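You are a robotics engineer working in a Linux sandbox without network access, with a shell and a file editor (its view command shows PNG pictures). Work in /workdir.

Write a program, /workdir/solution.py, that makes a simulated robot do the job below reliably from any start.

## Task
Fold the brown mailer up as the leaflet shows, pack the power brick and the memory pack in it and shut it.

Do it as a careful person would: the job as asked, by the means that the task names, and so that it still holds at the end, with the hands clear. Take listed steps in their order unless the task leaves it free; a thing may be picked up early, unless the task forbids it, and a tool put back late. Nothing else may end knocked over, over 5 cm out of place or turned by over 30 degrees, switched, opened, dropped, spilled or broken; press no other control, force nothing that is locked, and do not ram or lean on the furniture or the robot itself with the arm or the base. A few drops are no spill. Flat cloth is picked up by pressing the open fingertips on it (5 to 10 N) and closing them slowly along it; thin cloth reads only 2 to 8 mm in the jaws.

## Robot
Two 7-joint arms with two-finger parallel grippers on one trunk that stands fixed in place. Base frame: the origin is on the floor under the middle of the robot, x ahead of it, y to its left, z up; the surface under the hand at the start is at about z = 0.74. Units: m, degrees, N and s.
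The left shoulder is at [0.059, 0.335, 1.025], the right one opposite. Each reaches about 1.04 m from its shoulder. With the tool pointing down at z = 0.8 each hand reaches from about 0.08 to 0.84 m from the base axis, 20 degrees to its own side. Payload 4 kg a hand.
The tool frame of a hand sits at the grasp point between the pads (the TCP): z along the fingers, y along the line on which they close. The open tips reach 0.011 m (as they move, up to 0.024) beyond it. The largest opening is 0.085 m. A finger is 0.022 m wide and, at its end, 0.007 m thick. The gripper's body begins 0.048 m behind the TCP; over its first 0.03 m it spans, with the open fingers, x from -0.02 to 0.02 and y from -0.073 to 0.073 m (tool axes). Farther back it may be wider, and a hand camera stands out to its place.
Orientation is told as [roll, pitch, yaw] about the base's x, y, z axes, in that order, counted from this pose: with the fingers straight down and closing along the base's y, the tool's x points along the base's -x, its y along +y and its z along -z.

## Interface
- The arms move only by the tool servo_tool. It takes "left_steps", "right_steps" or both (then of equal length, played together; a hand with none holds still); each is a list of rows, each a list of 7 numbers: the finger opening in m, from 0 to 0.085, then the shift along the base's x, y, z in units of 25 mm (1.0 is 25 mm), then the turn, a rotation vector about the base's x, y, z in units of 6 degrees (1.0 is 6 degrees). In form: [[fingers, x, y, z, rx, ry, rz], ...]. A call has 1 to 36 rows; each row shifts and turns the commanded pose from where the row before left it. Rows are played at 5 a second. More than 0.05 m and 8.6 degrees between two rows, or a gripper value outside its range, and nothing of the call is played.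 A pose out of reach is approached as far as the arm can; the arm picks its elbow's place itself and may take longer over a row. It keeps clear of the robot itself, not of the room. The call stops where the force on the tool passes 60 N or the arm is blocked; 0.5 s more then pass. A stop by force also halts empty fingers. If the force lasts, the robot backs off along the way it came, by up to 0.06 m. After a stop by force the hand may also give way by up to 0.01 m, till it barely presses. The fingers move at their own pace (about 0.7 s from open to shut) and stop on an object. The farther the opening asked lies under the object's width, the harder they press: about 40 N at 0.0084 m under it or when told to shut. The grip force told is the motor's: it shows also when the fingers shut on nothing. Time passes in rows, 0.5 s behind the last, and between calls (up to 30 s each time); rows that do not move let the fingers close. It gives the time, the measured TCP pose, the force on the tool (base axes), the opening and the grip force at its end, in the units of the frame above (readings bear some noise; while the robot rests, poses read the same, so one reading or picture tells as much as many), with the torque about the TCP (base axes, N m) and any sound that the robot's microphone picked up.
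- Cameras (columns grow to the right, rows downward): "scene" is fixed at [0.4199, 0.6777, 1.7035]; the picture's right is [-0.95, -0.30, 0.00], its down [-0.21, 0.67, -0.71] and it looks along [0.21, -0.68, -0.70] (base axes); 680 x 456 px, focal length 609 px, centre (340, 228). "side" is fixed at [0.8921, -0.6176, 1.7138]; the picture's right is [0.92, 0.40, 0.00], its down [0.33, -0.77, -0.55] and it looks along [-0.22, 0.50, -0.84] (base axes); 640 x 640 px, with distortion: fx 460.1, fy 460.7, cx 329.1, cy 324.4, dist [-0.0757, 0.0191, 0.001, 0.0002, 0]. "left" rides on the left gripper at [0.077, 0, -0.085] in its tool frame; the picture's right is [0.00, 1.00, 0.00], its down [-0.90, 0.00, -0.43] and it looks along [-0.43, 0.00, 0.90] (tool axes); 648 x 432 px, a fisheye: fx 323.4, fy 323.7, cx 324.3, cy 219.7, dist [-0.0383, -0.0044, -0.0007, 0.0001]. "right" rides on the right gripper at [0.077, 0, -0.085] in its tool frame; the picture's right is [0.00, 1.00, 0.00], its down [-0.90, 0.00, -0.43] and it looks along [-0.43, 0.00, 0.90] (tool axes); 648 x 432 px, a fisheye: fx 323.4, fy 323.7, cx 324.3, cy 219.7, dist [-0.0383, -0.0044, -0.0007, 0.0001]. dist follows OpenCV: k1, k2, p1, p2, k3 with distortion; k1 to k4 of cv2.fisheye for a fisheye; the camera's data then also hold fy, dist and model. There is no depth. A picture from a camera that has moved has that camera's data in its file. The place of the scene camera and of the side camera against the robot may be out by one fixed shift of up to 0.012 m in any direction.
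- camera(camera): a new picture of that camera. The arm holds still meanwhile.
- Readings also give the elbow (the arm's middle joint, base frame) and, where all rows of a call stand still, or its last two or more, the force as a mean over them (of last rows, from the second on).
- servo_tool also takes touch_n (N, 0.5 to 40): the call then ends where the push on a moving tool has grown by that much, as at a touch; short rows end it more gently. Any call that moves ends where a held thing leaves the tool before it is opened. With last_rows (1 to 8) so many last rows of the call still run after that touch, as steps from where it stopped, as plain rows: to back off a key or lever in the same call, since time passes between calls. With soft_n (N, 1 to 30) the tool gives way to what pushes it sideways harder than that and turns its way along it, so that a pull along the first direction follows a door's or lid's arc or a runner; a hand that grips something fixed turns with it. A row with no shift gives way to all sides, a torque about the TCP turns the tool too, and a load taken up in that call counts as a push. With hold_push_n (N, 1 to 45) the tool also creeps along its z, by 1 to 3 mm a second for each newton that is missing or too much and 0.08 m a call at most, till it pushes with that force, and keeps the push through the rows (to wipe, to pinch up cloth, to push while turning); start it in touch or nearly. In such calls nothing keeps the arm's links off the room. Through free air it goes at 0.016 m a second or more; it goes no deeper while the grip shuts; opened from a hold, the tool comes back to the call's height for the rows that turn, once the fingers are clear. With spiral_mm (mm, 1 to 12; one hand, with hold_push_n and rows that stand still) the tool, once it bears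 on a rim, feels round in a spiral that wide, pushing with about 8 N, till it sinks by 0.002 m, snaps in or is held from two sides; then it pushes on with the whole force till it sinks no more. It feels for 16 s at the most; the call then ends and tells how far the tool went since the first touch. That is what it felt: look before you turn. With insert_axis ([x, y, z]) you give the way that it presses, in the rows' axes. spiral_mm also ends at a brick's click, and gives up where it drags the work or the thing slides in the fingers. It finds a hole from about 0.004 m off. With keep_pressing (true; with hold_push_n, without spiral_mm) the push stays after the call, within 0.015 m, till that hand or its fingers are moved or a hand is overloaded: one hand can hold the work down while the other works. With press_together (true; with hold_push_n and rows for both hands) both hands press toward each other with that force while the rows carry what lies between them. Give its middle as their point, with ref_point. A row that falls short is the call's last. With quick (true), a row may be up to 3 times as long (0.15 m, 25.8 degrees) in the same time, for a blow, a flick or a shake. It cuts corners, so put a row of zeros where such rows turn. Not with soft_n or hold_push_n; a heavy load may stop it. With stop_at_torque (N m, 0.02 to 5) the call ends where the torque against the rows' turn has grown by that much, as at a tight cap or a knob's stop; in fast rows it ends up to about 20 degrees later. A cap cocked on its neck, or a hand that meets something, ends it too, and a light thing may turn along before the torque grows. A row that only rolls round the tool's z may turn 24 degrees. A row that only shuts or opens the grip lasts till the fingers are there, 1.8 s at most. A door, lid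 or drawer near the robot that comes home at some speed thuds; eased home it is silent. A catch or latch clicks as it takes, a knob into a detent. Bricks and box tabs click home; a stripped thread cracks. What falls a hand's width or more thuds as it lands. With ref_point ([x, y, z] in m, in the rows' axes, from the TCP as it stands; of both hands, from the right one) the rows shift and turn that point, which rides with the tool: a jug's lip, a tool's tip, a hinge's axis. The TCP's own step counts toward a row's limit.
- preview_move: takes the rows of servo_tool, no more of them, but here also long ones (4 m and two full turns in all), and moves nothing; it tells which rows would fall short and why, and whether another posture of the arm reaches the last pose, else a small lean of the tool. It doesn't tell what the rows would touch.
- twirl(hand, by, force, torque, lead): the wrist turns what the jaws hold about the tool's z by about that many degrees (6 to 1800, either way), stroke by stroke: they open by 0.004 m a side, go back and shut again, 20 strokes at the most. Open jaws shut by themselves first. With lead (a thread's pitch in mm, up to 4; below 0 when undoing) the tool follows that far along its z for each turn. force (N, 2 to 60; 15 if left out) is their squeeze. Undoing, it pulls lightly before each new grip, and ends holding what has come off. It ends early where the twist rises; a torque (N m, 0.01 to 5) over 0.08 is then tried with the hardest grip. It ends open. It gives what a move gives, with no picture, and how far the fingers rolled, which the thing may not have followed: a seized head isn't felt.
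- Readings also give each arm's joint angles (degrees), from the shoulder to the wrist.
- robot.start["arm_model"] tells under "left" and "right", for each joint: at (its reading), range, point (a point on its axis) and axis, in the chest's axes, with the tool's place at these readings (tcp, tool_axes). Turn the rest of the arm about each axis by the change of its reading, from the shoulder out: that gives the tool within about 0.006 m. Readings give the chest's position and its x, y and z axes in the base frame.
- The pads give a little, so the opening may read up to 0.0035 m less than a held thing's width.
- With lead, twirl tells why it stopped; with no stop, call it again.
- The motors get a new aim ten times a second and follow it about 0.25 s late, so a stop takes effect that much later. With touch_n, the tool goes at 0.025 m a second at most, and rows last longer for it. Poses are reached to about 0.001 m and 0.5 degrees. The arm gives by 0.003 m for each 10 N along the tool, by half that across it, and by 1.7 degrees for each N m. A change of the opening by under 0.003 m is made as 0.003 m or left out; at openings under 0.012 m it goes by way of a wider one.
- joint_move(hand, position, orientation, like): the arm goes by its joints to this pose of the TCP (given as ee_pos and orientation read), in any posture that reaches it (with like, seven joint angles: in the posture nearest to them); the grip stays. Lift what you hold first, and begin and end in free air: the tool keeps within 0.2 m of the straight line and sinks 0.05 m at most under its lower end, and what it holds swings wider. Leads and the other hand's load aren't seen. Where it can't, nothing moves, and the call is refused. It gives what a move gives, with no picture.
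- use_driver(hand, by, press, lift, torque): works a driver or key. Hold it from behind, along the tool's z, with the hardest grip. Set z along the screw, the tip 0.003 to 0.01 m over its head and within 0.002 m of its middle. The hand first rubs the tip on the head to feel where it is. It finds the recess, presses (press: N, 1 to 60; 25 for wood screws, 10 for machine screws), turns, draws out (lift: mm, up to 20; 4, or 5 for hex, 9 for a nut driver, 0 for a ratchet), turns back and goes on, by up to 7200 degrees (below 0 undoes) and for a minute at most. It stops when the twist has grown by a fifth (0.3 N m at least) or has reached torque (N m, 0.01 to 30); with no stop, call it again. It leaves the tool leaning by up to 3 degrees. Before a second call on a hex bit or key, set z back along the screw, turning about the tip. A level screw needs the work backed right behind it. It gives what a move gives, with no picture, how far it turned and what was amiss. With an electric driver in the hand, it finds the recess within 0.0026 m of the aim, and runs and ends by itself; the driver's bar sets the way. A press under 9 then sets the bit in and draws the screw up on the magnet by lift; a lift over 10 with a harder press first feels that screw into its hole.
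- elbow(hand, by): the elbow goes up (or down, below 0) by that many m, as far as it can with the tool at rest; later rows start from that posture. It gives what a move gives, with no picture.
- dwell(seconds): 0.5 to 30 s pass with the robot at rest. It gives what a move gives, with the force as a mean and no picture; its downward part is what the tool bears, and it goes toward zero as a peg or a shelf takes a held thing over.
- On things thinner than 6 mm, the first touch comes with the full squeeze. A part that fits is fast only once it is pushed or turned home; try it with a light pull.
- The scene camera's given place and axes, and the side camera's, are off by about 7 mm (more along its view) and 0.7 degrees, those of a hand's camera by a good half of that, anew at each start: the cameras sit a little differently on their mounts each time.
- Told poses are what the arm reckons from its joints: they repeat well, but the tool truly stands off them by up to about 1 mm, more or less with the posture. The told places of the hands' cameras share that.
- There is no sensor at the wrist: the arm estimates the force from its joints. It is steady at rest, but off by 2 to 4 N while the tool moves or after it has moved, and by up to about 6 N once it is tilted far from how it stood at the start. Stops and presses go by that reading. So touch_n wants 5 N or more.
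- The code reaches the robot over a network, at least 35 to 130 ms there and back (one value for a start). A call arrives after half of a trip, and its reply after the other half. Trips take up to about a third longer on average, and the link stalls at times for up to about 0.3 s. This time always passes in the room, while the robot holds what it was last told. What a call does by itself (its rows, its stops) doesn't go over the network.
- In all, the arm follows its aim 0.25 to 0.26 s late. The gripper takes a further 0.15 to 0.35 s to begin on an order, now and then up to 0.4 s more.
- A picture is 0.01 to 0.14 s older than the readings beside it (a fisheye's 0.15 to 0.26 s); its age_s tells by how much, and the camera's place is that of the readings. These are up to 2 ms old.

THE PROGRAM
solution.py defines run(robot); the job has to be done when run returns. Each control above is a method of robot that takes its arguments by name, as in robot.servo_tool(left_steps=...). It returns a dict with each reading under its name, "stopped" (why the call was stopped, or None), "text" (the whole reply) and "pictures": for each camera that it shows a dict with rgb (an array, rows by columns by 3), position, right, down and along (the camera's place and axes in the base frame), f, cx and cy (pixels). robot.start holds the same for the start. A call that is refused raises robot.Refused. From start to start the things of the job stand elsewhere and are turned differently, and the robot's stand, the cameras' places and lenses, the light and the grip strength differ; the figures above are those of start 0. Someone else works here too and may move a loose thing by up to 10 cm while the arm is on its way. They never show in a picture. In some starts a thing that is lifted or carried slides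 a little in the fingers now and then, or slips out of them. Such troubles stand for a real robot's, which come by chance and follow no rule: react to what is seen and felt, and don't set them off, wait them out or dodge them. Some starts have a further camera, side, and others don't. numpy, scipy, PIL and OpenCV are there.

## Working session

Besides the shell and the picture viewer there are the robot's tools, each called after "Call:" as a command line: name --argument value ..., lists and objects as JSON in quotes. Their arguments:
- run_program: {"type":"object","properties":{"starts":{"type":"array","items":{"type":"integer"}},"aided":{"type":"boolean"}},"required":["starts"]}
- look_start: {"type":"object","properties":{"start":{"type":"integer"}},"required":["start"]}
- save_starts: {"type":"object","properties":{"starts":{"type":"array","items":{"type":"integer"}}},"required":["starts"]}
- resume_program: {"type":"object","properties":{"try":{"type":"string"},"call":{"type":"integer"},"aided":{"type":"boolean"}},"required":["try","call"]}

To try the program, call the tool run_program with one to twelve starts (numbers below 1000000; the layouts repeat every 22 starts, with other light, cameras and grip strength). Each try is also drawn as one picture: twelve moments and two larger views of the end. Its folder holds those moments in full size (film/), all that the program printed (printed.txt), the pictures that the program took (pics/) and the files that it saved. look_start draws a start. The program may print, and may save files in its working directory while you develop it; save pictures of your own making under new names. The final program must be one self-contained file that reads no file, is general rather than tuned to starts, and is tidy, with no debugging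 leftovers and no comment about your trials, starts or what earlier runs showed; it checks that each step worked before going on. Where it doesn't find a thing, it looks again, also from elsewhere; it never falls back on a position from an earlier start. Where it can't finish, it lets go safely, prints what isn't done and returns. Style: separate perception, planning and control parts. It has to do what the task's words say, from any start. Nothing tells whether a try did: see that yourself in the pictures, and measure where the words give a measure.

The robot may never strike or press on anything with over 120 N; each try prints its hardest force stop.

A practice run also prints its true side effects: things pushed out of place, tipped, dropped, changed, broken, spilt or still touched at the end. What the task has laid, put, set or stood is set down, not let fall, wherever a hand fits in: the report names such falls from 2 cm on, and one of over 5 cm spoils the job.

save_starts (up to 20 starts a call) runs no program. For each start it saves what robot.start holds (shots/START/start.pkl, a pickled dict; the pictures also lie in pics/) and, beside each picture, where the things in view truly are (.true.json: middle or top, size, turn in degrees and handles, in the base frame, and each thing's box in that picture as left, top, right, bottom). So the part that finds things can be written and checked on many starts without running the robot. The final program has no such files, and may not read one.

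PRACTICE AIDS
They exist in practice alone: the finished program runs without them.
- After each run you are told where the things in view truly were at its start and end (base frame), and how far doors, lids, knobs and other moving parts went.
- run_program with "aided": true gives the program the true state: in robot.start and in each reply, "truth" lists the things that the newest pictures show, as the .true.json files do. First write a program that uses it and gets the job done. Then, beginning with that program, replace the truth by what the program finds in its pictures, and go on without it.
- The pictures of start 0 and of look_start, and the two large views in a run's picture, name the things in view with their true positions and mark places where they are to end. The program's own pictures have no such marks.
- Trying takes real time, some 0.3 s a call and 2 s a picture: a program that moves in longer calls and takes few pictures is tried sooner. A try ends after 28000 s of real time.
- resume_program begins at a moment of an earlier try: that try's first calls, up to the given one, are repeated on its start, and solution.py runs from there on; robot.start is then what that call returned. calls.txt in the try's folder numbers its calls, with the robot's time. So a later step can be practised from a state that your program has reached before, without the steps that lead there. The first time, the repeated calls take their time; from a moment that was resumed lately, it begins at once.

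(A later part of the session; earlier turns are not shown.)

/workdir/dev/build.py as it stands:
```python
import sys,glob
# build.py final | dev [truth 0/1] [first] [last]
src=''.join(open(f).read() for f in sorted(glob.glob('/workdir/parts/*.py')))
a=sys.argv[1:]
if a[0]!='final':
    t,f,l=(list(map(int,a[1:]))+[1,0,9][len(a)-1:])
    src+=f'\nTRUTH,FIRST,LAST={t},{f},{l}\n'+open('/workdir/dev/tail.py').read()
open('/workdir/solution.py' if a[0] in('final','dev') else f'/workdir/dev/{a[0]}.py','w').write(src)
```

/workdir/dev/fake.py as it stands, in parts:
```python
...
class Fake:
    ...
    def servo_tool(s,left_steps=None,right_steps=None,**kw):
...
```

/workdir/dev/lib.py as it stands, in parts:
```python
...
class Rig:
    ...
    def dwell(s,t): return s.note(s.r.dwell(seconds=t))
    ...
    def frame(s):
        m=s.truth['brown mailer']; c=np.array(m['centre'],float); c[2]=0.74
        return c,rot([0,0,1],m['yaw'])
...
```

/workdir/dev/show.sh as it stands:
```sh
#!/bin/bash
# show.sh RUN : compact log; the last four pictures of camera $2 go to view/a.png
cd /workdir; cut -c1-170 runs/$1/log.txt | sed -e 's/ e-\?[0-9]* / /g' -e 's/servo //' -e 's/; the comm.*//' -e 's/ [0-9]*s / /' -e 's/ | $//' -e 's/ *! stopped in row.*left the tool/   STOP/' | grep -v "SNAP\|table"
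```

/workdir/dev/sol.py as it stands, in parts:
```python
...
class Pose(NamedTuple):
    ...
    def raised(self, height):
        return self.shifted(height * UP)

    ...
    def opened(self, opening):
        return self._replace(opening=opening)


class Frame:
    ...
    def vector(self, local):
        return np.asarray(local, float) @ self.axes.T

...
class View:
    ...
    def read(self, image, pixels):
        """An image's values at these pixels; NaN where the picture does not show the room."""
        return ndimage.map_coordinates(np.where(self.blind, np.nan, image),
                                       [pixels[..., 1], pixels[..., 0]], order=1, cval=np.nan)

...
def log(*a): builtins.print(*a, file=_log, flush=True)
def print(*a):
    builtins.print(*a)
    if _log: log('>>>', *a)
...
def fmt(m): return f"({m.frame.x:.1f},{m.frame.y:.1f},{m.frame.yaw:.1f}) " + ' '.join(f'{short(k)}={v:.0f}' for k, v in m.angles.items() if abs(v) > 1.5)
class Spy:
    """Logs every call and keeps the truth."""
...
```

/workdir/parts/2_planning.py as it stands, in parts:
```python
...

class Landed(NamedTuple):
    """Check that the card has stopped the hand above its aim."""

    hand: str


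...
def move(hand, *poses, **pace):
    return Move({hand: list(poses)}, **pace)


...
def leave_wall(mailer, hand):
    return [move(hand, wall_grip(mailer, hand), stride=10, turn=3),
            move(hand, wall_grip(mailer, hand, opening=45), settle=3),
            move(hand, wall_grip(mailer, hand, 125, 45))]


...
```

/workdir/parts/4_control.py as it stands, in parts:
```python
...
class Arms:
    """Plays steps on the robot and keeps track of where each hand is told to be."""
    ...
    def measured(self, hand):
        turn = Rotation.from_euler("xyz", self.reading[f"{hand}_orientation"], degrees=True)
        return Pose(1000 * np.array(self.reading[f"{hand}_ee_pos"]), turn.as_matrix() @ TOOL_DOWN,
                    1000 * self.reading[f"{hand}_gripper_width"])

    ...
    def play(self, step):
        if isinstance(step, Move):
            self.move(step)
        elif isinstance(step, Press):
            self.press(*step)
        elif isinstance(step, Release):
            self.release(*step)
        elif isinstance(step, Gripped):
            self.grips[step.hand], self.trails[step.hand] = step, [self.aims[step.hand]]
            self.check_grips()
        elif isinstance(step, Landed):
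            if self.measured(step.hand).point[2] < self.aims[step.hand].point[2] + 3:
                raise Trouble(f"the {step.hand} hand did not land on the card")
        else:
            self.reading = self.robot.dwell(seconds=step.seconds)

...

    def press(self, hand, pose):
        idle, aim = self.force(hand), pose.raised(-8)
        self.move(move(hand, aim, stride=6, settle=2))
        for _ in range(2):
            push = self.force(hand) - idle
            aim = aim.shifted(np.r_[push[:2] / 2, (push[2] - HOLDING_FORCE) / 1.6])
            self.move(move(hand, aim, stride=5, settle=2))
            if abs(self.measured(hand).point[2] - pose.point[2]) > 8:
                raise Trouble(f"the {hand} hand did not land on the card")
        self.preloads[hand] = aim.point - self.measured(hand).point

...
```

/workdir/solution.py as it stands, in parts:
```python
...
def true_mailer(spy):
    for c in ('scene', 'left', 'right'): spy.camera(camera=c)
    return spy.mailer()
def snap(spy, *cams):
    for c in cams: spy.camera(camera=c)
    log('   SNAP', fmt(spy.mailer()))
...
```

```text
truly, parts that move: brown mailer left back ear turns from 90 (shut) to 0 (open) degrees: 0 at the start, -3.9 to 150.1 on the way, 89.6 at the end; brown mailer left wall top turns from 90 (shut) to 0 (open) degrees: 0 at the start, 0 to 99.6 on the way, 92.5 at the end; brown mailer left inner wall turns from 90 (shut) to 0 (open) degrees: 0 at the start, 0 to 107.7 on the way, 86.8 at the end; brown mailer left outer wall turns from 90 (shut) to 0 (open) degrees: 0 at the start, -0.1 to 90.4 on the way, 89.6 at the end; brown mailer left lid wing turns from 90 (shut) to 0 (open) degrees: 0 at the start, -3.2 to 158.6 on the way, 92.6 at the end; brown mailer right front ear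 turns from 90 (shut) to 0 (open) degrees: -0 at the start, -1.1 to 148.4 on the way, 89.5 at the end; brown mailer right wall top turns from 90 (shut) to 0 (open) degrees: 0 at the start, 0 to 98.8 on the way, 92.7 at the end; brown mailer right inner wall turns from 90 (shut) to 0 (open) degrees: 0 at the start, 0 to 108.8 on the way, 86.7 at the end
Trying again: the left hand does not hold what it should

start 59: the program ran to its end; ended at 1159 s after 444 calls; force stops 0; side effects: none; picture: runs/084_start59/film.png
truly, at the start (base frame, m): brown mailer middle [0.519, 0.09, 0.741], turned -60.0 degrees; power brick middle [0.772, 0.35, 0.752], turned -64.0 degrees; brown mailer inside top [0.522, 0.092, 0.743], turned -60.0 degrees; memory pack middle [0.74, -0.161, 0.749], turned 113.0 degrees; brown mailer right front ear middle [0.501, -0.067, 0.741], turned to -0.0 degrees (shut 90.0, open 0.0); brown mailer right inner wall middle [0.624, -0.093, 0.741], turned to 0.0 degrees (shut 90.0, open 0.0); brown mailer right wall top middle [0.606, -0.061, 0.741], turned to 0.0 degrees (shut 90.0, open 0.0); brown mailer right outer wall middle [0.587, -0.029, 0.741], turned to 0.0 degrees (shut 90.0, open 0.0); brown mailer left lid wing middle [0.625, 0.287, 0.741], turned to 0.0 degrees (shut 90.0, open 0.0); brown mailer left back ear middle [0.537, 0.248, 0.741], turned to 0.0 degrees (shut 90.0, open 0.0); brown mailer left inner wall middle [0.413, 0.274, 0.741], turned to 0.0 degrees (shut 90.0, open 0.0); brown mailer front wall middle [0.436, 0.043, 0.741], turned to 0.0 degrees (shut 90.0, open 0.0); brown mailer left wall top middle [0.432, 0.242, 0.741], turned to 0.0 degrees (shut 90.0, open 0.0); brown mailer right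 back ear middle [0.664, 0.027, 0.741], turned to 0.0 degrees (shut 90.0, open 0.0); brown mailer left outer wall middle [0.45, 0.21, 0.741], turned to 0.0 degrees (shut 90.0, open 0.0); brown mailer lid middle [0.683, 0.185, 0.741], turned to -0.0 degrees (shut 90.0, open 0.0)
truly, at the end (base frame, m): brown mailer middle [0.553, 0.038, 0.741], turned -91.0 degrees; power brick middle [0.56, 0.052, 0.755], turned 1.0 degrees; brown mailer inside top [0.557, 0.038, 0.743], turned -91.0 degrees; memory pack middle [0.564, -0.017, 0.752], turned -174.0 degrees; brown mailer right wall top middle [0.552, -0.063, 0.809], turned to 90.9 degrees (shut 90.0, open 0.0); brown mailer left wall top middle [0.555, 0.138, 0.809], turned to 92.8 degrees (shut 90.0, open 0.0); brown mailer left front ear middle [0.52, 0.138, 0.775], turned to 89.5 degrees (shut 90.0, open 0.0); brown mailer right front ear middle [0.518, -0.062, 0.775], turned to 89.5 degrees (shut 90.0, open 0.0); brown mailer right outer wall middle [0.552, -0.066, 0.776], turned to 89.6 degrees (shut 90.0, open 0.0); brown mailer left outer wall middle [0.555, 0.141, 0.776], turned to 89.6 degrees (shut 90.0, open 0.0); brown mailer left lid wing middle [0.555, 0.129, 0.782], turned to 92.4 degrees (shut 90.0, open 0.0); brown mailer right lid wing middle [0.553, -0.053, 0.782], turned to 92.0 degrees (shut 90.0, open 0.0); brown mailer right inner wall middle [0.552, -0.059, 0.776], turned to 88.5 degrees (shut 90.0, open 0.0); brown mailer left inner wall middle [0.555, 0.134, 0.776], turned to 86.6 degrees (shut 90.0, open 0.0); brown mailer right back ear middle [0.585, -0.063, 0.774], turned to 89.6 degrees (shut 90.0, open 0.0); brown mailer left back ear middle [0.588, 0.137, 0.774], turned to 89.6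 degrees (shut 90.0, open 0.0)
truly, parts that move: brown mailer right front ear turns from 90 (shut) to 0 (open) degrees: -0 at the start, -2.4 to 144.7 on the way, 89.5 at the end; brown mailer right inner wall turns from 90 (shut) to 0 (open) degrees: 0 at the start, 0 to 108.9 on the way, 88.5 at the end; brown mailer right wall top turns from 90 (shut) to 0 (open) degrees: 0 at the start, 0 to 98 on the way, 90.9 at the end; brown mailer right outer wall turns from 90 (shut) to 0 (open) degrees: 0 at the start, 0 to 93.3 on the way, 89.6 at the end; brown mailer left lid wing turns from 90 (shut) to 0 (open) degrees: 0 at the start, 0 to 159 on the way, 92.4 at the end; brown mailer left back ear turns from 90 (shut) to 0 (open) degrees: 0 at the start, -3.6 to 154.2 on the way, 89.6 at the end; brown mailer left inner wall turns from 90 (shut) to 0 (open) degrees: 0 at the start, 0 to 109.7 on the way, 86.6 at the end; brown mailer front wall turns from 90 (shut) to 0 (open) degrees: 0 at the start, 0 to 135.6 on the way, 89.2 at the end
```

```bash
cd /workdir && python dev/summary.py 084 | cut -c1-420
```

```text
084_start48 END real 1276s (554.3,34.3,-90.0) front=89 back=90 lid=102 flap=90 LFE=83 LBE=88 LW=94 LO=95 LT=66 LI=68 RFE=87 RBE=86 RW=94 RO=90 RT=88 RI=85 {'parking': 2, 'carry': 3, 'packing': 2, 'nudge': 1} clicks 4 ['  table [314.2, 834.0, -548.7, 731.4]']
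084_start49 END real 1184s (560.3,40.7,-90.0) front=89 back=89 lid=97 flap=90 LFE=85 LBE=85 LW=94 LO=90 LT=99 LI=87 RFE=87 RBE=87 RW=92 RO=89 RT=80 RI=97 {'parking': 2, 'carry': 2, 'packing': 2, 'nudge': 1} clicks 4 ['  table [415.6, 924.0, -697.8, 575.5]']
084_start50 END real 1360s (545.3,34.3,-91.0) front=89 back=89 lid=100 flap=90 LFE=84 LBE=85 LW=90 LO=92 LT=97 LI=89 RFE=83 RBE=87 RW=95 RO=89 RT=88 RI=82 {'parking': 2, 'carry': 3, 'inner_wallR': 3, 'packing': 2, 'nudge': 1} clicks 4 ['  table [312.0, 813.0, -600.3, 681.7]']
084_start51 END real 1227s (559.7,39.7,-89.0) front=89 back=90 lid=99 flap=90 LFE=83 LBE=85 LW=87 LO=91 LT=97 LI=89 RFE=84 RBE=84 RW=90 RO=89 RT=94 RI=80 {'carry': 2, 'packing': 2, 'nudge': 1} clicks 4 ['  table [462.6, 966.0, -652.2, 632.1]']
084_start52 END real 1204s (539.7,61.0,-91.0) front=89 back=89 lid=97 flap=90 LFE=85 LBE=85 LW=92 LO=88 LT=98 LI=88 RFE=87 RBE=87 RW=89 RO=88 RT=86 RI=95 {'carry': 2, 'packing': 2, 'nudge': 1, 'drawing_near': 1} clicks 4 ['  table [365.2, 867.0, -596.3, 679.2]']
084_start53 END real 1173s (547.3,29.3,-89.0) front=89 back=90 lid=99 flap=90 LFE=85 LBE=85 LW=91 LO=90 LT=98 LI=87 RFE=87 RBE=87 RW=89 RO=90 RT=91 RI=86 {'parking': 2, 'carry': 2, 'packing': 2, 'nudge': 1} clicks 4 ['  table [315.6, 810.0, -753.7, 528.9]']
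084_start54 END real 1281s (551.0,56.0,-88.0) front=89 back=90 lid=97 flap=90 LFE=88 LBE=85 LW=93 LO=89 LT=97 LI=89 RFE=87 RBE=86 RW=89 RO=89 RT=90 RI=90 {'stroke': 4, 'carry': 2, 'drawing_near': 1, 'packing': 2, 'nudge': 1} clicks 4 ['  table [413.2, 903.0, -601.6, 683.8]']
084_start55 END real 1208s (572.7,32.0,-88.0) front=89 back=90 lid=96 flap=90 LFE=85 LBE=89 LW=91 LO=89 LT=98 LI=87 RFE=87 RBE=85 RW=90 RO=89 RT=88 RI=92 {'carry': 2, 'drawing_near': 1, 'packing': 2, 'nudge': 1} clicks 4 ['  table [465.0, 981.0, -650.2, 628.5]']
084_start56 END real 1256s (554.2,35.3,-88.7) front=89 back=89 lid=98 flap=90 LFE=84 LBE=85 LW=92 LO=89 LT=100 LI=86 RFE=85 RBE=83 RW=93 RO=89 RT=82 RI=92 {'parking': 2, 'carry': 3, 'packing': 2, 'nudge': 1} clicks 4 ['  table [363.3, 879.0, -597.5, 682.2]']
084_start57 END real 1196s (543.2,29.0,-95.3) front=89 back=89 lid=99 flap=90 LFE=91 LBE=85 LW=93 LO=89 LT=93 LI=92 RFE=84 RBE=87 RW=96 RO=90 RT=85 RI=93 {'carry': 2, 'drawing_near': 1, 'packing': 2} clicks 4 ['  table [414.9, 912.0, -644.2, 628.2]']
     packing: >>> Trying again: the right hand does not hold what it should 
084_start58 END real 1341s (555.3,59.5,-96.3) front=89 back=90 lid=97 flap=89 LFE=85 LBE=84 LW=92 LO=97 LT=95 LI=91 RFE=85 RBE=87 RW=93 RO=89 RT=86 RI=88 {'parking': 2, 'carry': 2, 'inner_wallR': 2, 'packing': 2, 'nudge': 1} clicks 4 ['  table [366.6, 879.0, -597.4, 676.8]']
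     parking: >>> Trying again: the left hand does not hold what it should 
     lid:  q1.00 ERR [+0.8 -0.2 +0.7] lid+6 LFE-5 LBE-5 LO+7 LT+3 LI+4 RFE-5 RT-7 
084_start59 END real 1263s (553.3,36.2,-89.7) front=90 back=89 lid=96 flap=90 LFE=85 LBE=88 LW=93 LO=89 LT=96 LI=87 RFE=87 RBE=87 RW=93 RO=88 RT=88 RI=87 {'drawing_near': 1, 'parking': 2, 'carry': 3, 'packing': 2, 'nudge': 1} clicks 4 ['  table [365.2, 870.0, -547.4, 726.6]']
```

```bash
cd /workdir && dev/show.sh 084_start50 | awk '/== plan_inner_wall/{n++} n==1||n==2' | cut -c1-125 | head -62
```

```text
== plan_inner_wall {'hand': 'right'} {'left': (None, 66), 'right': ([27, 14, 0, 97, 13, 50, -34], 56)}
[228] joint R0(213,-17,268) f[0,1,-2] g0
[229] L22(-63,-9,17) f[0,0,0] g0 | (552.2,62.2,-88.9)
[230] L6(-61,-8,3) f[-2,-4,15] g0
[231] L4(-61,-8,3) f[-2,-4,24] g0
[232] L3(-61,-8,3) f[0,-3,24] g0
[234] R36(249,-6,69) f[-1,-1,-2] g56
[235] R2(249,-7,69) f[-1,-2,-2] g56
[236] R22(86,-9,80) f[0,1,1] g56 | (552.4,62.2,-89.1) front=78 RFE=105 RBE=105 RO=93 RT=51 RI=21
[237] R2(88,-9,81) f[0,0,1] g56 | RFE=98 RBE=102 RO=92 RT=52 RI=22
[238] L4(-61,-8,23) f[2,0,-1] g0
[239] L3(-61,-8,104) f[0,-1,1] g0 | (552.3,62.2,-89.1) RFE=97 RBE=101 RT=51 RI=23
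[240] L3(-104,5,122) f[-1,-1,3] g85 | (552.3,62.3,-89.0)
[241] L5(-104,6,84) f[1,0,2] g85 | RFE=96 RO=91 RI=24
[242] L6(-104,9,69) f[-1,1,13] g87 | RFE=95 RBE=100
[243] L2(-103,5,65) f[1,1,6] g86 | LFE=87 RFE=90 RBE=93 RO=90 RT=53 RI=23
[244] L2(-104,3,64) f[1,-1,6] g77 | RBE=90
[245] L2(-104,2,63) f[1,0,7] g68 | LBE=89 LO=44 RT=54 RI=22
[246] L2(-104,2,62) f[1,-1,7] g60 | LBE=88
[247] L2(-103,1,60) f[1,-1,8] g52 | LFE=88 LBE=89
[248] dwell
[249] L4(-104,-2,76) f[0,-1,0] g49 | LFE=86 LBE=88 RT=55
   STOP
[250] L1(-104,-2,81) f[1,-1,0] g49 | RI=21
[251] L5(-104,-1,82) f[1,-1,1] g85
[252] L6(-104,2,66) f[0,-1,14] g87
[253] L2(-104,2,66) f[0,0,13] g84 | LFE=88 LBE=89 LO=42 RI=20
[254] L2(-104,1,65) f[0,0,12] g79
[255] L2(-104,2,65) f[0,-1,14] g74
[256] L2(-104,1,65) f[-1,-1,15] g70
[257] L2(-104,-0,65) f[-1,-2,16] g64
[258] L5(-105,-1,67) f[0,0,0] g62 | (552.7,62.3,-89.0) LFE=86 LBE=87
   STOP
[259] L3(-104,-2,67) f[0,0,0] g62 | LFE=87
[260] R10(81,-9,45) f[0,-1,1] g48 | (552.8,62.3,-88.9) front=86 LFE=86 RT=97 RI=23
[261] L4(-104,-0,65) f[0,-1,7] g64 | front=90 RT=98 RI=22
[262] R6(87,-8,23) f[-1,-2,-1] g36 | (552.6,62.2,-89.1) RT=100 RI=48
   STOP
[263] R1(87,-8,23) f[3,-1,2] g37 | (552.8,64.0,-88.9) LFE=87 RT=99 RI=49
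[264] R3(89,-8,16) f[1,0,1] g32 | (552.6,65.0,-89.2) LFE=86 RI=56
   STOP
[265] R2(89,-8,16) f[2,-1,4] g32
[266] R13(95,-8,15) f[-1,0,3] g22 | (552.6,62.5,-89.2) front=88 LFE=84 LBE=85 RO=89 RT=83 RI=84
[267] R6(97,-8,26) f[0,-1,0] g76 | (552.8,63.9,-89.4) LFE=83 LBE=84 RO=90 RT=71 RI=104
[268] R4(98,-8,164) f[-1,1,-1] g76 | back=86
[269] R5(95,-8,160) f[2,1,0] g0
[270] R4(96,-9,75) f[-1,0,0] g0 | (553.0,64.0,-89.0)
[271] R8(94,-9,70) f[4,-6,21] g0 | RT=70 RI=105
[272] R2(95,-9,130) f[0,0,-2] g0 | RT=71 RI=103
[273] L3(-102,-1,87) f[0,1,0] g62 | (552.7,64.0,-89.0)
[274] L4(-102,-1,197) f[-1,2,0] g62 | (552.6,64.1,-89.2) front=87
[275] L24(-233,-10,270) f[-2,-1,-1] g0
[276] R36(228,-15,264) f[-1,0,-2] g0 | (552.7,64.0,-89.0)
[277] R4(228,-16,270) f[2,1,-1] g0
  look (552.7,64.0,-89.0) front=87 back=86 LFE=83 LBE=84 LO=42 RFE=90 RBE=90 RO=90 RT=71 RI=103 q0.98 ERR [-0.7 -2.0 -0.2] RF
== plan_inner_wall {'hand': 'right'} {'left': (None, 66), 'right': (None, 74)}
[280] L22(-61,-7,15) f[-1,0,0] g0 | (552.7,63.9,-89.1)
[281] L6(-61,-8,3) f[0,-5,13] g0 | (552.8,64.0,-89.3) RI=104
[282] L4(-61,-8,3) f[-2,-6,25] g0 | RI=103
[283] L3(-61,-8,3) f[-2,-3,25] g0
[285] R36(88,-6,124) f[0,-1,0] g85
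[286] R4(89,-6,124) f[0,-1,-1] g85
```

```bash
cd /workdir && dev/show.sh 084_start58 | awk '/== plan_inner_wall/{n++} n==1' | cut -c1-125 | tail -n +6 | head -40
```

```text
[233] L3(-60,-6,4) f[0,-2,23] g0
[235] R36(247,-14,67) f[-1,-1,2] g56
[236] R22(88,-11,83) f[-1,0,5] g57 | RFE=105 RBE=105 RO=93 RT=51 RI=19
[237] R2(89,-11,82) f[-2,0,5] g57 | RFE=99 RBE=103 RO=92 RT=52 RI=20
[238] L4(-60,-5,24) f[0,0,-1] g0 | RI=21
[239] L3(-60,-6,105) f[0,0,0] g0 | RFE=98 RBE=102 RT=51
[240] L3(-102,8,122) f[-1,-1,1] g85 | (549.7,59.0,-94.0) RI=22
[241] L5(-102,8,84) f[0,0,1] g85 | RFE=97 RBE=101
[242] L6(-102,11,68) f[-1,0,12] g87 | RFE=94 RBE=99 RO=91 RT=53
[243] L2(-102,9,66) f[-1,1,9] g86 | LFE=88 RFE=93 RBE=95
[244] L2(-102,8,65) f[-2,0,7] g77 | RBE=92 RT=54 RI=21
[245] L2(-102,7,64) f[-2,0,7] g68 | LW=-2 RFE=91 RBE=91 RO=90
[246] L2(-102,6,64) f[-2,-1,10] g57 | LBE=86 RFE=90 RBE=90 RT=55 RI=20
[247] L2(-102,5,63) f[-1,1,9] g51 | LBE=87 LO=42
[248] dwell
[249] L4(-102,2,80) f[0,-1,-1] g48 | LFE=87 LBE=86 RT=56 RI=19
   STOP
[250] L1(-103,2,81) f[0,-1,-1] g48
[251] L5(-103,1,81) f[0,0,2] g85
[252] L6(-102,5,67) f[-1,-1,14] g87 | LFE=88
[253] L2(-102,5,67) f[-1,0,13] g86
[254] L2(-102,6,67) f[-1,2,13] g81
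[255] L2(-102,6,67) f[-1,2,14] g76
[256] L2(-102,6,66) f[-1,1,15] g67 | LW=-2
[257] L2(-102,6,65) f[-2,0,15] g64 | RI=18
[258] L5(-102,2,67) f[0,1,0] g63 | LFE=87
   STOP
[259] L3(-102,2,67) f[0,1,0] g63
[260] R10(82,-10,45) f[-1,1,4] g49 | (550.3,58.0,-93.6) front=86 RFE=89 RBE=89 RO=89 RT=98 RI=24
[261] L4(-103,4,66) f[0,1,10] g64 | front=89 RFE=90
[262] R6(87,-11,22) f[-1,0,3] g36 | RBE=90 RO=90 RT=99 RI=51
   STOP
[263] R1(87,-11,22) f[2,-1,4] g37 | (551.1,59.0,-93.9)
[264] R3(89,-10,15) f[1,0,2] g32 | (552.1,60.1,-94.5) RI=58
   STOP
[265] R2(89,-10,15) f[1,-1,4] g32
[266] R13(94,-11,16) f[-1,-1,5] g21 | (552.3,56.0,-94.7) front=86 LFE=82 LBE=83 RFE=89 RBE=89 RO=89 RT=82 RI=86
[267] R6(94,-11,26) f[1,-1,2] g77 | (552.0,55.9,-95.0) RO=87 RT=76 RI=62
[268] R4(95,-11,163) f[0,0,1] g76 | (552.4,56.0,-94.7) front=85 back=84 LFE=81 RT=58 RI=47
[269] R5(92,-11,160) f[0,-1,2] g0
```

```bash
cd /workdir && for r in 084_start51 084_start54; do dev/show.sh $r | awk '/== plan_inner_wall/{n++} n==1' | cut -c1-125 | tail -n +32 | head -14; echo; done; dev/show.sh 084_start50 | awk '/== plan_inner_wall/{n++} n==2||n==3' | cut -c1-110 | grep -v "^\[[0-9]*\] L" | tail -n +4
```

```text
[245] L5(-103,-4,67) f[0,1,-1] g62 | LFE=86 LBE=88
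   STOP
[246] L3(-104,-4,67) f[0,0,-1] g62 | LFE=85
[247] R10(83,-10,45) f[-1,0,2] g48 | (557.3,34.2,-89.1) front=86 LO=44 RT=70 RI=55
[248] L4(-102,-3,65) f[-1,0,8] g63 | front=89 LO=42 RT=72 RI=54
[249] R6(86,-10,21) f[-1,1,2] g37 | LO=41 RT=98 RI=51
[250] R3(88,-10,15) f[-1,0,1] g33 | RT=99 RI=57
[251] R13(100,-11,15) f[-2,1,4] g9 | (557.3,36.5,-89.1) LBE=86 LO=40 RT=71 RI=109
[252] R6(101,-11,23) f[0,0,0] g76 | RT=77 RI=102
[253] R4(101,-11,163) f[0,-1,-1] g76 | (557.5,36.7,-88.9) back=88
[254] R5(99,-11,160) f[0,1,-1] g0
[255] R4(99,-11,76) f[1,0,0] g0 | (557.3,36.7,-89.0) RT=78
[256] R8(97,-11,70) f[4,-7,24] g0 | RT=94 RI=87
   ! heard: click, click

[270] L5(-98,-2,67) f[-2,-2,0] g63 | LBE=89
   STOP
[271] L3(-98,-2,68) f[0,-2,2] g63 | LFE=87 LBE=88
[272] R10(88,-8,46) f[1,-1,3] g48 | (549.7,59.0,-88.0) LFE=86 RT=94 RI=30
[273] L4(-98,-1,65) f[-3,-3,8] g64 | RT=99 RI=26
[274] R6(90,-8,21) f[0,0,3] g36 | (549.6,59.0,-88.1) front=90 LFE=87 RI=53
[275] R3(92,-8,15) f[0,0,2] g33 | RI=60
[276] R13(101,-9,15) f[-1,-1,4] g9 | (550.3,56.8,-88.1) front=91 LO=43 RT=70 RI=110
[277] R6(101,-9,24) f[1,-3,1] g76 | RT=79 RI=101
[278] R4(101,-9,163) f[1,-3,-1] g76 | (550.3,56.9,-88.1) back=89 lid=-2
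[279] R5(98,-9,161) f[1,-2,0] g0
[280] R4(98,-8,75) f[1,-1,0] g0 | (550.3,56.7,-88.0) RI=100
[281] R8(97,-8,69) f[2,-5,21] g0 | RT=92 RI=89
   ! heard: click, click

[287] R14(64,-7,68) f[4,-2,1] g85 | front=83 back=83 RFE=91 RBE=91 RT=70 RI=105
[288] R4(77,-7,67) f[3,1,0] g57 | front=80 back=80 RFE=93 RBE=94 RO=91 RT=54 RI=61
[289] R8(81,-8,44) f[1,1,2] g48 | front=79 back=77 RFE=91 RBE=92 RO=89 RT=52 RI=73
[290] R6(85,-5,29) f[5,-1,14] g39 | back=78 RFE=94 RBE=94 RO=91 RT=44 RI=100
[291] R3(87,-5,26) f[6,-2,19] g37 | (553.0,64.0,-89.3) RFE=93 RBE=93 RT=43 RI=105
[292] R13(92,-5,20) f[-6,2,10] g28 | front=80 back=79 RFE=89 RBE=89 RO=90 RT=46 RI=112
[293] R6(92,-5,30) f[-1,0,0] g77 | (552.8,64.0,-89.3) back=80 RO=88 RT=58 RI=76
[294] R4(95,-7,162) f[-1,-2,-1] g76 | (552.8,63.9,-89.4) front=79 back=76 RFE=86 RBE=86 RT=51 RI=59
[295] R5(93,-7,159) f[-1,-1,0] g0
[296] R4(94,-7,77) f[-1,-1,0] g0 | (552.8,64.0,-89.3) RBE=88 RO=52 RT=52 RI=60
[297] R8(86,-8,74) f[-5,-4,26] g0 | (553.2,64.0,-89.3) back=77 RFE=92 RBE=100 RO=59 RT=44 RI=69
[298] R2(94,-8,130) f[0,-1,1] g0 | (553.4,63.9,-89.2) back=76 RFE=87 RBE=87 RT=47 RI=66
[302] R36(213,-44,263) f[0,0,-1] g0 | (553.0,64.0,-89.0)
[303] R4(213,-47,269) f[1,1,-2] g0
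  look (553.0,64.0,-89.0) front=79 back=76 LFE=83 LBE=84 LO=42 RFE=87 RBE=87 RO=52 RT=47 RI=66 q0.97 ERR [-1.7
== plan_inner_wall {'hand': 'right'} {'left': (None, 66), 'right': (None, 73)}
   STOP
[315] dwell
   STOP
[326] R36(125,-7,103) f[-1,-1,0] g85 | (553.0,64.0,-89.0) LBE=84 RO=51
[327] R4(126,-7,103) f[-1,-2,0] g85
[328] R13(63,-7,68) f[3,-1,0] g85 | (553.1,63.9,-89.4) front=87 RFE=90 RBE=90 RO=90 tilt1
[329] R4(77,-8,66) f[1,-2,-2] g56 | (553.0,64.3,-89.0) LFE=85 LBE=87 LO=35
[330] R8(83,-7,43) f[1,0,0] g48 | (552.8,64.7,-89.4) LFE=84 LBE=86 RFE=89 RBE=89 RO=88 RT=60 RI=68
[332] R6(87,-6,20) f[4,1,1] g37 | (552.8,65.7,-89.4) RFE=90 RBE=90 RO=90 RT=72 RI=79
[333] R3(89,-6,15) f[1,1,3] g33 | RT=74 RI=82
[334] R13(101,-7,13) f[-1,-2,2] g10 | (552.8,68.7,-89.4) front=90 LFE=86 RT=71 RI=109
[335] R6(102,-7,22) f[-1,-2,1] g76 | RT=77 RI=103
[336] R4(101,-7,163) f[0,0,0] g76 | (552.7,68.7,-89.5) back=88
[337] R5(98,-7,159) f[-1,-1,-1] g0
[338] R4(98,-8,76) f[-1,-1,-1] g0 | (553.0,68.7,-89.0) RI=102
[339] R8(97,-8,69) f[2,-5,21] g0 | RT=92 RI=88
   ! heard: click, click
[340] R2(98,-8,130) f[-1,1,-1] g0
   STOP
[345] R36(218,-28,264) f[1,0,-2] g0 | (552.6,68.6,-89.0)
[346] R4(218,-29,269) f[2,0,-1] g0
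  look (552.6,68.6,-89.0) front=90 back=88 LFE=86 LBE=86 LO=35 RFE=90 RBE=90 RO=90 RT=92 RI=88 q0.98 ERR [-1.5
```

```bash
cd /workdir && python - <<'E'
import json,glob,numpy as np
for run in sorted(glob.glob('runs/084_*')+glob.glob('runs/078_*')):
    C=[json.loads(l) for l in open(run+'/calls.jsonl')]; out=[]
    for a,b in zip(C,C[1:]):
        for h in ('left','right'):
            s=b['kw'].get(h+'_steps')
            if s and len(s)==13 and abs(s[0][0]-.026)<1e-4:
                out.append(f"{h[0]}{b['n']} dt{b['r']['t']-a['r']['t']:.1f} g{a['r'][h+'_gripper_width']*1000:.0f}>{b['r'][h+'_gripper_width']*1000:.1f}")
    print(run[5:],*out,sep=' | ')
E
```

```text
078_start22 | r249 dt3.1 g33>9.2 | l277 dt3.1 g32>9.2
078_start23 | r251 dt8.0 g33>9.2 | l278 dt3.4 g32>9.7
078_start24 | r250 dt3.3 g33>9.2 | l277 dt3.4 g32>9.2
078_start25 | r254 dt3.3 g33>9.2 | l281 dt3.2 g32>9.2
078_start26 | r264 dt3.2 g33>9.2 | l291 dt3.1 g32>9.2
078_start27 | r260 dt3.4 g33>9.2 | l288 dt3.2 g32>9.2
078_start28 | r264 dt8.0 g33>9.3 | l291 dt3.7 g33>9.3
078_start29 | r251 dt3.6 g33>9.6 | l278 dt3.7 g32>9.3
078_start30 | r275 dt8.0 g33>9.3 | l302 dt3.5 g33>9.3
078_start31 | r273 dt3.4 g33>9.2 | l300 dt3.3 g33>9.2
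078_start32 | r279 dt3.4 g32>9.3 | l306 dt3.2 g33>9.3
078_start33 | r273 dt2.9 g31>9.2 | l301 dt2.9 g33>9.2
084_start48 | r265 dt3.2 g33>9.2 | l294 dt3.6 g33>9.2
084_start49 | r263 dt3.4 g32>9.1 | l290 dt3.2 g33>9.1
084_start50 | r266 dt3.3 g32>21.6 | r292 dt3.3 g37>27.9 | r334 dt3.5 g33>9.6 | l362 dt3.4 g33>9.3
084_start51 | r251 dt3.4 g33>9.2 | l278 dt8.0 g33>9.2
084_start52 | r251 dt3.4 g33>9.1 | l278 dt3.6 g33>9.1
084_start53 | r261 dt3.6 g33>9.2 | l290 dt3.2 g33>9.2
084_start54 | r276 dt3.5 g33>9.2 | l304 dt3.2 g34>18.9
084_start55 | r249 dt3.6 g33>9.2 | l277 dt3.3 g33>9.2
084_start56 | r265 dt3.3 g32>9.1 | l291 dt3.3 g32>9.6
084_start57 | r248 dt3.2 g33>9.5 | l275 dt4.0 g33>9.5
084_start58 | r266 dt3.3 g32>20.7 | r307 dt3.3 g33>9.7 | l335 dt3.3 g33>9.7
084_start59 | r275 dt8.1 g32>9.6 | l301 dt3.3 g33>9.6
```

```bash
cd /workdir && dev/exp.sh <<'E'
def run(robot):
    spy = Spy(robot); m = true_mailer(spy); log(fmt(m))
    def rows(*r): spy.servo_tool(right_steps=[[g / 1000, *(m.frame.vector((x, 0, z)) / 25).tolist(), 0, 0, 0] for g, x, z in r]); log('     force', spy.last['right_gripper_force'])
    log(robot.start['right_gripper_width'], robot.start['right_gripper_force'])
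    for _ in range(2): spy.dwell(seconds=1); log('    ', spy.last['right_gripper_width'], spy.last['right_gripper_force']); snap(spy, 'scene')
    rows((0, 0, 0), (0, 0, 0))
    rows((0, 3, 0), (0, 0, 0), (0, 0, 0))
    rows((0, 0, 3), (0, 0, 0), (0, 0, -3), (0, 0, 0))
    rows(*[(26, 0, 0)] * 3); rows(*[(0, 0, 0)] * 4)
E
```

```text
(no output)
```

Call:
resume_program --try "084_start58" --call 266 --aided true

```text
start 58: the program ran to its end; ended at 689 s after 12 calls; force stops 0; side effects: mailer left front ear is still touched; mailer left back ear is still touched; mailer right side is still touched; mailer right inner is still touched; picture: runs/085_start58/film.png
truly, at the start (base frame, m): brown mailer middle [0.557, 0.087, 0.741], turned -69.0 degrees; power brick middle [0.634, 0.39, 0.752], turned -59.0 degrees; brown mailer inside top [0.561, 0.088, 0.743], turned -69.0 degrees; memory pack middle [0.699, -0.349, 0.749], turned 80.0 degrees; brown mailer left back ear middle [0.598, 0.24, 0.741], turned to 0.0 degrees (shut 90.0, open 0.0); brown mailer left wall top middle [0.493, 0.249, 0.741], turned to 0.0 degrees (shut 90.0, open 0.0); brown mailer left inner wall middle [0.479, 0.284, 0.741], turned to 0.0 degrees (shut 90.0, open 0.0); brown mailer left outer wall middle [0.507, 0.215, 0.741], turned to 0.0 degrees (shut 90.0, open 0.0); brown mailer left lid wing middle [0.691, 0.265, 0.741], turned to 0.0 degrees (shut 90.0, open 0.0); brown mailer right front ear middle [0.516, -0.067, 0.741], turned to -0.0 degrees (shut 90.0, open 0.0); brown mailer right wall top middle [0.621, -0.076, 0.741], turned to 0.0 degrees (shut 90.0, open 0.0); brown mailer right inner wall middle [0.634, -0.11, 0.741], turned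 to 0.0 degrees (shut 90.0, open 0.0); brown mailer right outer wall middle [0.607, -0.041, 0.741], turned to 0.0 degrees (shut 90.0, open 0.0); brown mailer left front ear middle [0.423, 0.171, 0.741], turned to -0.0 degrees (shut 90.0, open 0.0); brown mailer back wall middle [0.646, 0.122, 0.741], turned to -0.0 degrees (shut 90.0, open 0.0); brown mailer lid middle [0.733, 0.156, 0.741], turned to -0.0 degrees (shut 90.0, open 0.0)
truly, at the end (base frame, m): brown mailer middle [0.552, 0.058, 0.742], turned -95.0 degrees; power brick middle [0.725, 0.421, 0.752], turned 52.0 degrees; brown mailer inside top [0.556, 0.058, 0.743], turned -95.0 degrees; memory pack middle [0.699, -0.349, 0.749], turned 80.0 degrees; brown mailer right inner wall middle [0.543, -0.039, 0.778], turned to 105.1 degrees (shut 90.0, open 0.0); brown mailer right outer wall middle [0.543, -0.045, 0.776], turned to 89.8 degrees (shut 90.0, open 0.0); brown mailer right front ear middle [0.507, -0.038, 0.776], turned to 89.6 degrees (shut 90.0, open 0.0); brown mailer right wall top middle [0.543, -0.042, 0.811], turned to 75.2 degrees (shut 90.0, open 0.0); brown mailer right back ear middle [0.581, -0.045, 0.777], turned to 89.6 degrees (shut 90.0, open 0.0); brown mailer left front ear middle [0.524, 0.164, 0.776], turned to 83.4 degrees (shut 90.0, open 0.0); brown mailer left back ear middle [0.599, 0.158, 0.777], turned to 82.5 degrees (shut 90.0, open 0.0); brown mailer left wall top middle [0.566, 0.214, 0.789], turned to 0.9 degrees (shut 90.0, open 0.0); brown mailer left outer wall middle [0.563, 0.186, 0.764], turned to 41.8 degrees (shut 90.0, open 0.0); brown mailer left inner wall middle [0.568, 0.241, 0.815], turned to 1.0 degrees (shut 90.0, open 0.0); brown mailer left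 lid wing middle [0.64, 0.168, 0.869], turned to -1.4 degrees (shut 90.0, open 0.0); brown mailer front wall middle [0.488, 0.064, 0.775], turned to 85.3 degrees (shut 90.0, open 0.0)
truly, parts that move: brown mailer left back ear turns from 90 (shut) to 0 (open) degrees: 0 at the start, -3.9 to 150.1 on the way, 82.5 at the end; brown mailer left wall top turns from 90 (shut) to 0 (open) degrees: 0 at the start, 0 to 7 on the way, 0.9 at the end; brown mailer left inner wall turns from 90 (shut) to 0 (open) degrees: 0 at the start, 0 to 6.3 on the way, 1 at the end; brown mailer left outer wall turns from 90 (shut) to 0 (open) degrees: 0 at the start, -0.1 to 84.5 on the way, 41.8 at the end; brown mailer left lid wing turns from 90 (shut) to 0 (open) degrees: 0 at the start, -2.1 to 1.7 on the way, -1.4 at the end; brown mailer right front ear turns from 90 (shut) to 0 (open) degrees: -0 at the start, -1.1 to 148.4 on the way, 89.6 at the end; brown mailer right wall top turns from 90 (shut) to 0 (open) degrees: 0 at the start, 0 to 98.8 on the way, 75.2 at the end; brown mailer right inner wall turns from 90 (shut) to 0 (open) degrees: 0 at the start, 0 to 110.1 on the way, 105.1 at the end
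```

```bash
cd /workdir && cut -c1-150 runs/085_start58/log.txt; sed -n 262,267p runs/084_start58/calls.txt
```

```text
(552.3,56.0,-94.7) front=86 LFE=82 LBE=83 LO=42 RFE=89 RBE=89 RO=89 RT=82 RI=87
0.0207 16.8
[4] 679s dwell | (552.3,56.0,-94.7) front=86 LFE=82 LBE=83 LO=42 RFE=89 RBE=89 RO=89 RT=80 RI=90
     0.02 15.0
   SNAP (552.3,56.0,-94.7) front=86 LFE=82 LBE=83 LO=42 RFE=89 RBE=89 RO=89 RT=79 RI=90
[6] 681s dwell | (552.5,59.0,-94.7) front=85 LFE=84 LBE=84 RFE=90 RBE=90 RO=90 RT=70 RI=110
     0.0097 12.1
   SNAP (552.5,59.0,-94.7) front=85 LFE=84 LBE=84 LO=42 RFE=90 RBE=90 RO=90 RT=70 RI=110
[8] 682s servo R2(100,-10,16) f[3,-2,6] g10 e-240 | 
     force 19.4
[9] 684s servo R3(100,-10,16) f[-1,-1,6] g9 e-241 | RT=71 RI=109
     force 19.5
[10] 685s servo R4(100,-10,15) f[-1,-2,4] g9 e-241 | (552.0,57.9,-95.0) LBE=83
     force 20.0
[11] 687s servo R3(100,-10,16) f[0,-1,1] g26 e-241 | LFE=83 LBE=82 RT=73 RI=106
     force 0.0
[12] 689s servo R4(100,-10,15) f[0,-1,1] g9 e-241 | RT=75 RI=105
     force 19.9
262 670.3 s servo_tool
263 671.1 s servo_tool
264 672.7 s servo_tool
265 673.8 s servo_tool
266 677.1 s servo_tool
267 680.0 s servo_tool
```

```bash
cd /workdir && python - <<'E'
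def sub(p, pairs):
    s=open(p).read()
    for a,b in pairs:
        assert s.count(a)==1,(p,a,s.count(a))
        s=s.replace(a,b)
    open(p,'w').write(s)
sub('parts/2_planning.py',[
('''class Landed(NamedTuple):''','''class Squeeze(NamedTuple):
    """See to it that jaws which are told to shut get down to this opening."""

    hand: str
    most: float


class Landed(NamedTuple):'''),
("""settle=3),
        move(hand, clear, settle=5),""","""settle=3),
        Squeeze(hand, 12), move(hand, clear, settle=5),"""),
])
sub('parts/4_control.py',[
("""        elif isinstance(step, Landed):
""","""        elif isinstance(step, Squeeze):
            self.squeeze(*step)
        elif isinstance(step, Landed):
"""),
("""    def press(self, hand, pose):
""",'''    def squeeze(self, hand, most, shakes=8):
        """Card that sticks on the pads slips on when the hand is shaken a little."""
        aim = self.aims[hand]
        for _ in range(shakes):
            if self.measured(hand).opening > most:
                self.move(move(hand, *[aim.raised(4)] * 2, aim, settle=4))

    def press(self, hand, pose):
'''),
])
E
dev/exp.sh <<'E'
def run(robot):
    spy = Spy(robot); m = true_mailer(spy); log(fmt(m))
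    arms = Arms(spy); arms.aims['right'] = arms.aims['right'].opened(0)
    arms.play(Squeeze('right', 12)); snap(spy, 'scene')
E
```

```text
(no output)
```

Call:
resume_program --try "084_start58" --call 266 --aided true

```text
start 58: the program ran to its end; ended at 682 s after 6 calls; force stops 0; side effects: mailer left front ear is still touched; mailer left back ear is still touched; mailer right side is still touched; mailer right inner is still touched; picture: runs/086_start58/film.png
truly, at the start (base frame, m): brown mailer middle [0.557, 0.087, 0.741], turned -69.0 degrees; power brick middle [0.634, 0.39, 0.752], turned -59.0 degrees; brown mailer inside top [0.561, 0.088, 0.743], turned -69.0 degrees; memory pack middle [0.699, -0.349, 0.749], turned 80.0 degrees; brown mailer left back ear middle [0.598, 0.24, 0.741], turned to 0.0 degrees (shut 90.0, open 0.0); brown mailer left wall top middle [0.493, 0.249, 0.741], turned to 0.0 degrees (shut 90.0, open 0.0); brown mailer left inner wall middle [0.479, 0.284, 0.741], turned to 0.0 degrees (shut 90.0, open 0.0); brown mailer left outer wall middle [0.507, 0.215, 0.741], turned to 0.0 degrees (shut 90.0, open 0.0); brown mailer left lid wing middle [0.691, 0.265, 0.741], turned to 0.0 degrees (shut 90.0, open 0.0); brown mailer right front ear middle [0.516, -0.067, 0.741], turned to -0.0 degrees (shut 90.0, open 0.0); brown mailer right wall top middle [0.621, -0.076, 0.741], turned to 0.0 degrees (shut 90.0, open 0.0); brown mailer right inner wall middle [0.634, -0.11, 0.741], turned to 0.0 degrees (shut 90.0, open 0.0); brown mailer right outer wall middle [0.607, -0.041, 0.741], turned to 0.0 degrees (shut 90.0, open 0.0); brown mailer left front ear middle [0.423, 0.171, 0.741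], turned to -0.0 degrees (shut 90.0, open 0.0); brown mailer back wall middle [0.646, 0.122, 0.741], turned to -0.0 degrees (shut 90.0, open 0.0); brown mailer lid middle [0.733, 0.156, 0.741], turned to -0.0 degrees (shut 90.0, open 0.0)
truly, at the end (base frame, m): brown mailer middle [0.553, 0.061, 0.741], turned -95.0 degrees; power brick middle [0.725, 0.421, 0.752], turned 52.0 degrees; brown mailer inside top [0.557, 0.06, 0.743], turned -95.0 degrees; memory pack middle [0.699, -0.349, 0.749], turned 80.0 degrees; brown mailer right inner wall middle [0.545, -0.036, 0.778], turned to 110.1 degrees (shut 90.0, open 0.0); brown mailer right outer wall middle [0.544, -0.042, 0.776], turned to 90.0 degrees (shut 90.0, open 0.0); brown mailer right front ear middle [0.508, -0.036, 0.776], turned to 89.6 degrees (shut 90.0, open 0.0); brown mailer right wall top middle [0.545, -0.039, 0.811], turned to 70.0 degrees (shut 90.0, open 0.0); brown mailer right back ear middle [0.583, -0.042, 0.777], turned to 89.6 degrees (shut 90.0, open 0.0); brown mailer left front ear middle [0.525, 0.166, 0.776], turned to 85.3 degrees (shut 90.0, open 0.0); brown mailer left back ear middle [0.599, 0.159, 0.777], turned to 85.5 degrees (shut 90.0, open 0.0); brown mailer left wall top middle [0.566, 0.217, 0.789], turned to 0.9 degrees (shut 90.0, open 0.0); brown mailer left outer wall middle [0.564, 0.189, 0.764], turned to 41.7 degrees (shut 90.0, open 0.0); brown mailer left inner wall middle [0.568, 0.243, 0.814], turned to 1.0 degrees (shut 90.0, open 0.0); brown mailer left lid wing middle [0.641, 0.171, 0.869], turned to -1.4 degrees (shut 90.0, open 0.0); brown mailer front wall middle [0.489, 0.066, 0.775], turned to 85.3 degrees (shut 90.0, open 0.0)
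truly, parts that move: brown mailer left back ear turns from 90 (shut) to 0 (open) degrees: 0 at the start, 0 to 85.5 on the way, 85.5 at the end; brown mailer left wall top turns from 90 (shut) to 0 (open) degrees: 0 at the start, 0 to 0.9 on the way, 0.9 at the end; brown mailer left inner wall turns from 90 (shut) to 0 (open) degrees: 0 at the start, 0 to 1 on the way, 1 at the end; brown mailer left outer wall turns from 90 (shut) to 0 (open) degrees: 0 at the start, 0 to 41.9 on the way, 41.7 at the end; brown mailer left lid wing turns from 90 (shut) to 0 (open) degrees: 0 at the start, -1.5 to 0 on the way, -1.4 at the end; brown mailer right front ear turns from 90 (shut) to 0 (open) degrees: -0 at the start, -0 to 89.6 on the way, 89.6 at the end; brown mailer right wall top turns from 90 (shut) to 0 (open) degrees: 0 at the start, 0 to 81.7 on the way, 70 at the end; brown mailer right inner wall turns from 90 (shut) to 0 (open) degrees: 0 at the start, 0 to 110.1 on the way, 110.1 at the end
```

```bash
cd /workdir && cut -c1-150 runs/086_start58/log.txt
```

```text
(552.3,56.0,-94.7) front=86 back=84 LFE=82 LBE=83 LO=42 RFE=89 RBE=89 RO=89 RT=82 RI=87
[4] 680s servo R7(96,-11,16) f[4,-2,6] g17 e-241 | (552.5,56.0,-94.7) front=85 back=84 LFE=81 LBE=83 LO=42 RFE=90 RBE=90 RO=90 RT=74 RI=99
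[5] 682s servo R7(100,-10,16) f[3,-1,6] g9 e-239 | (553.0,60.9,-95.0) LFE=85 LBE=86 RT=70 RI=110
   SNAP (553.0,60.9,-95.0) front=85 back=84 LFE=85 LBE=86 LO=42 RFE=90 RBE=90 RO=90 RT=70 RI=110
```

```bash
cd /workdir && python dev/build.py final && awk 'length>100' solution.py | wc -l && python -c "import solution; print('ok')" && rm -rf __pycache__ && wc -l solution.py && ls && ls runs 2>/dev/null | tail -5
```

```text
0
ok
2210 solution.py
dev
parts
parts_bak_054
parts_bak_068
parts_bak_070
parts_bak_078
pics
runs
shots
solution.py
start0
view
084_start57
084_start58
084_start59
085_start58
086_start58
```

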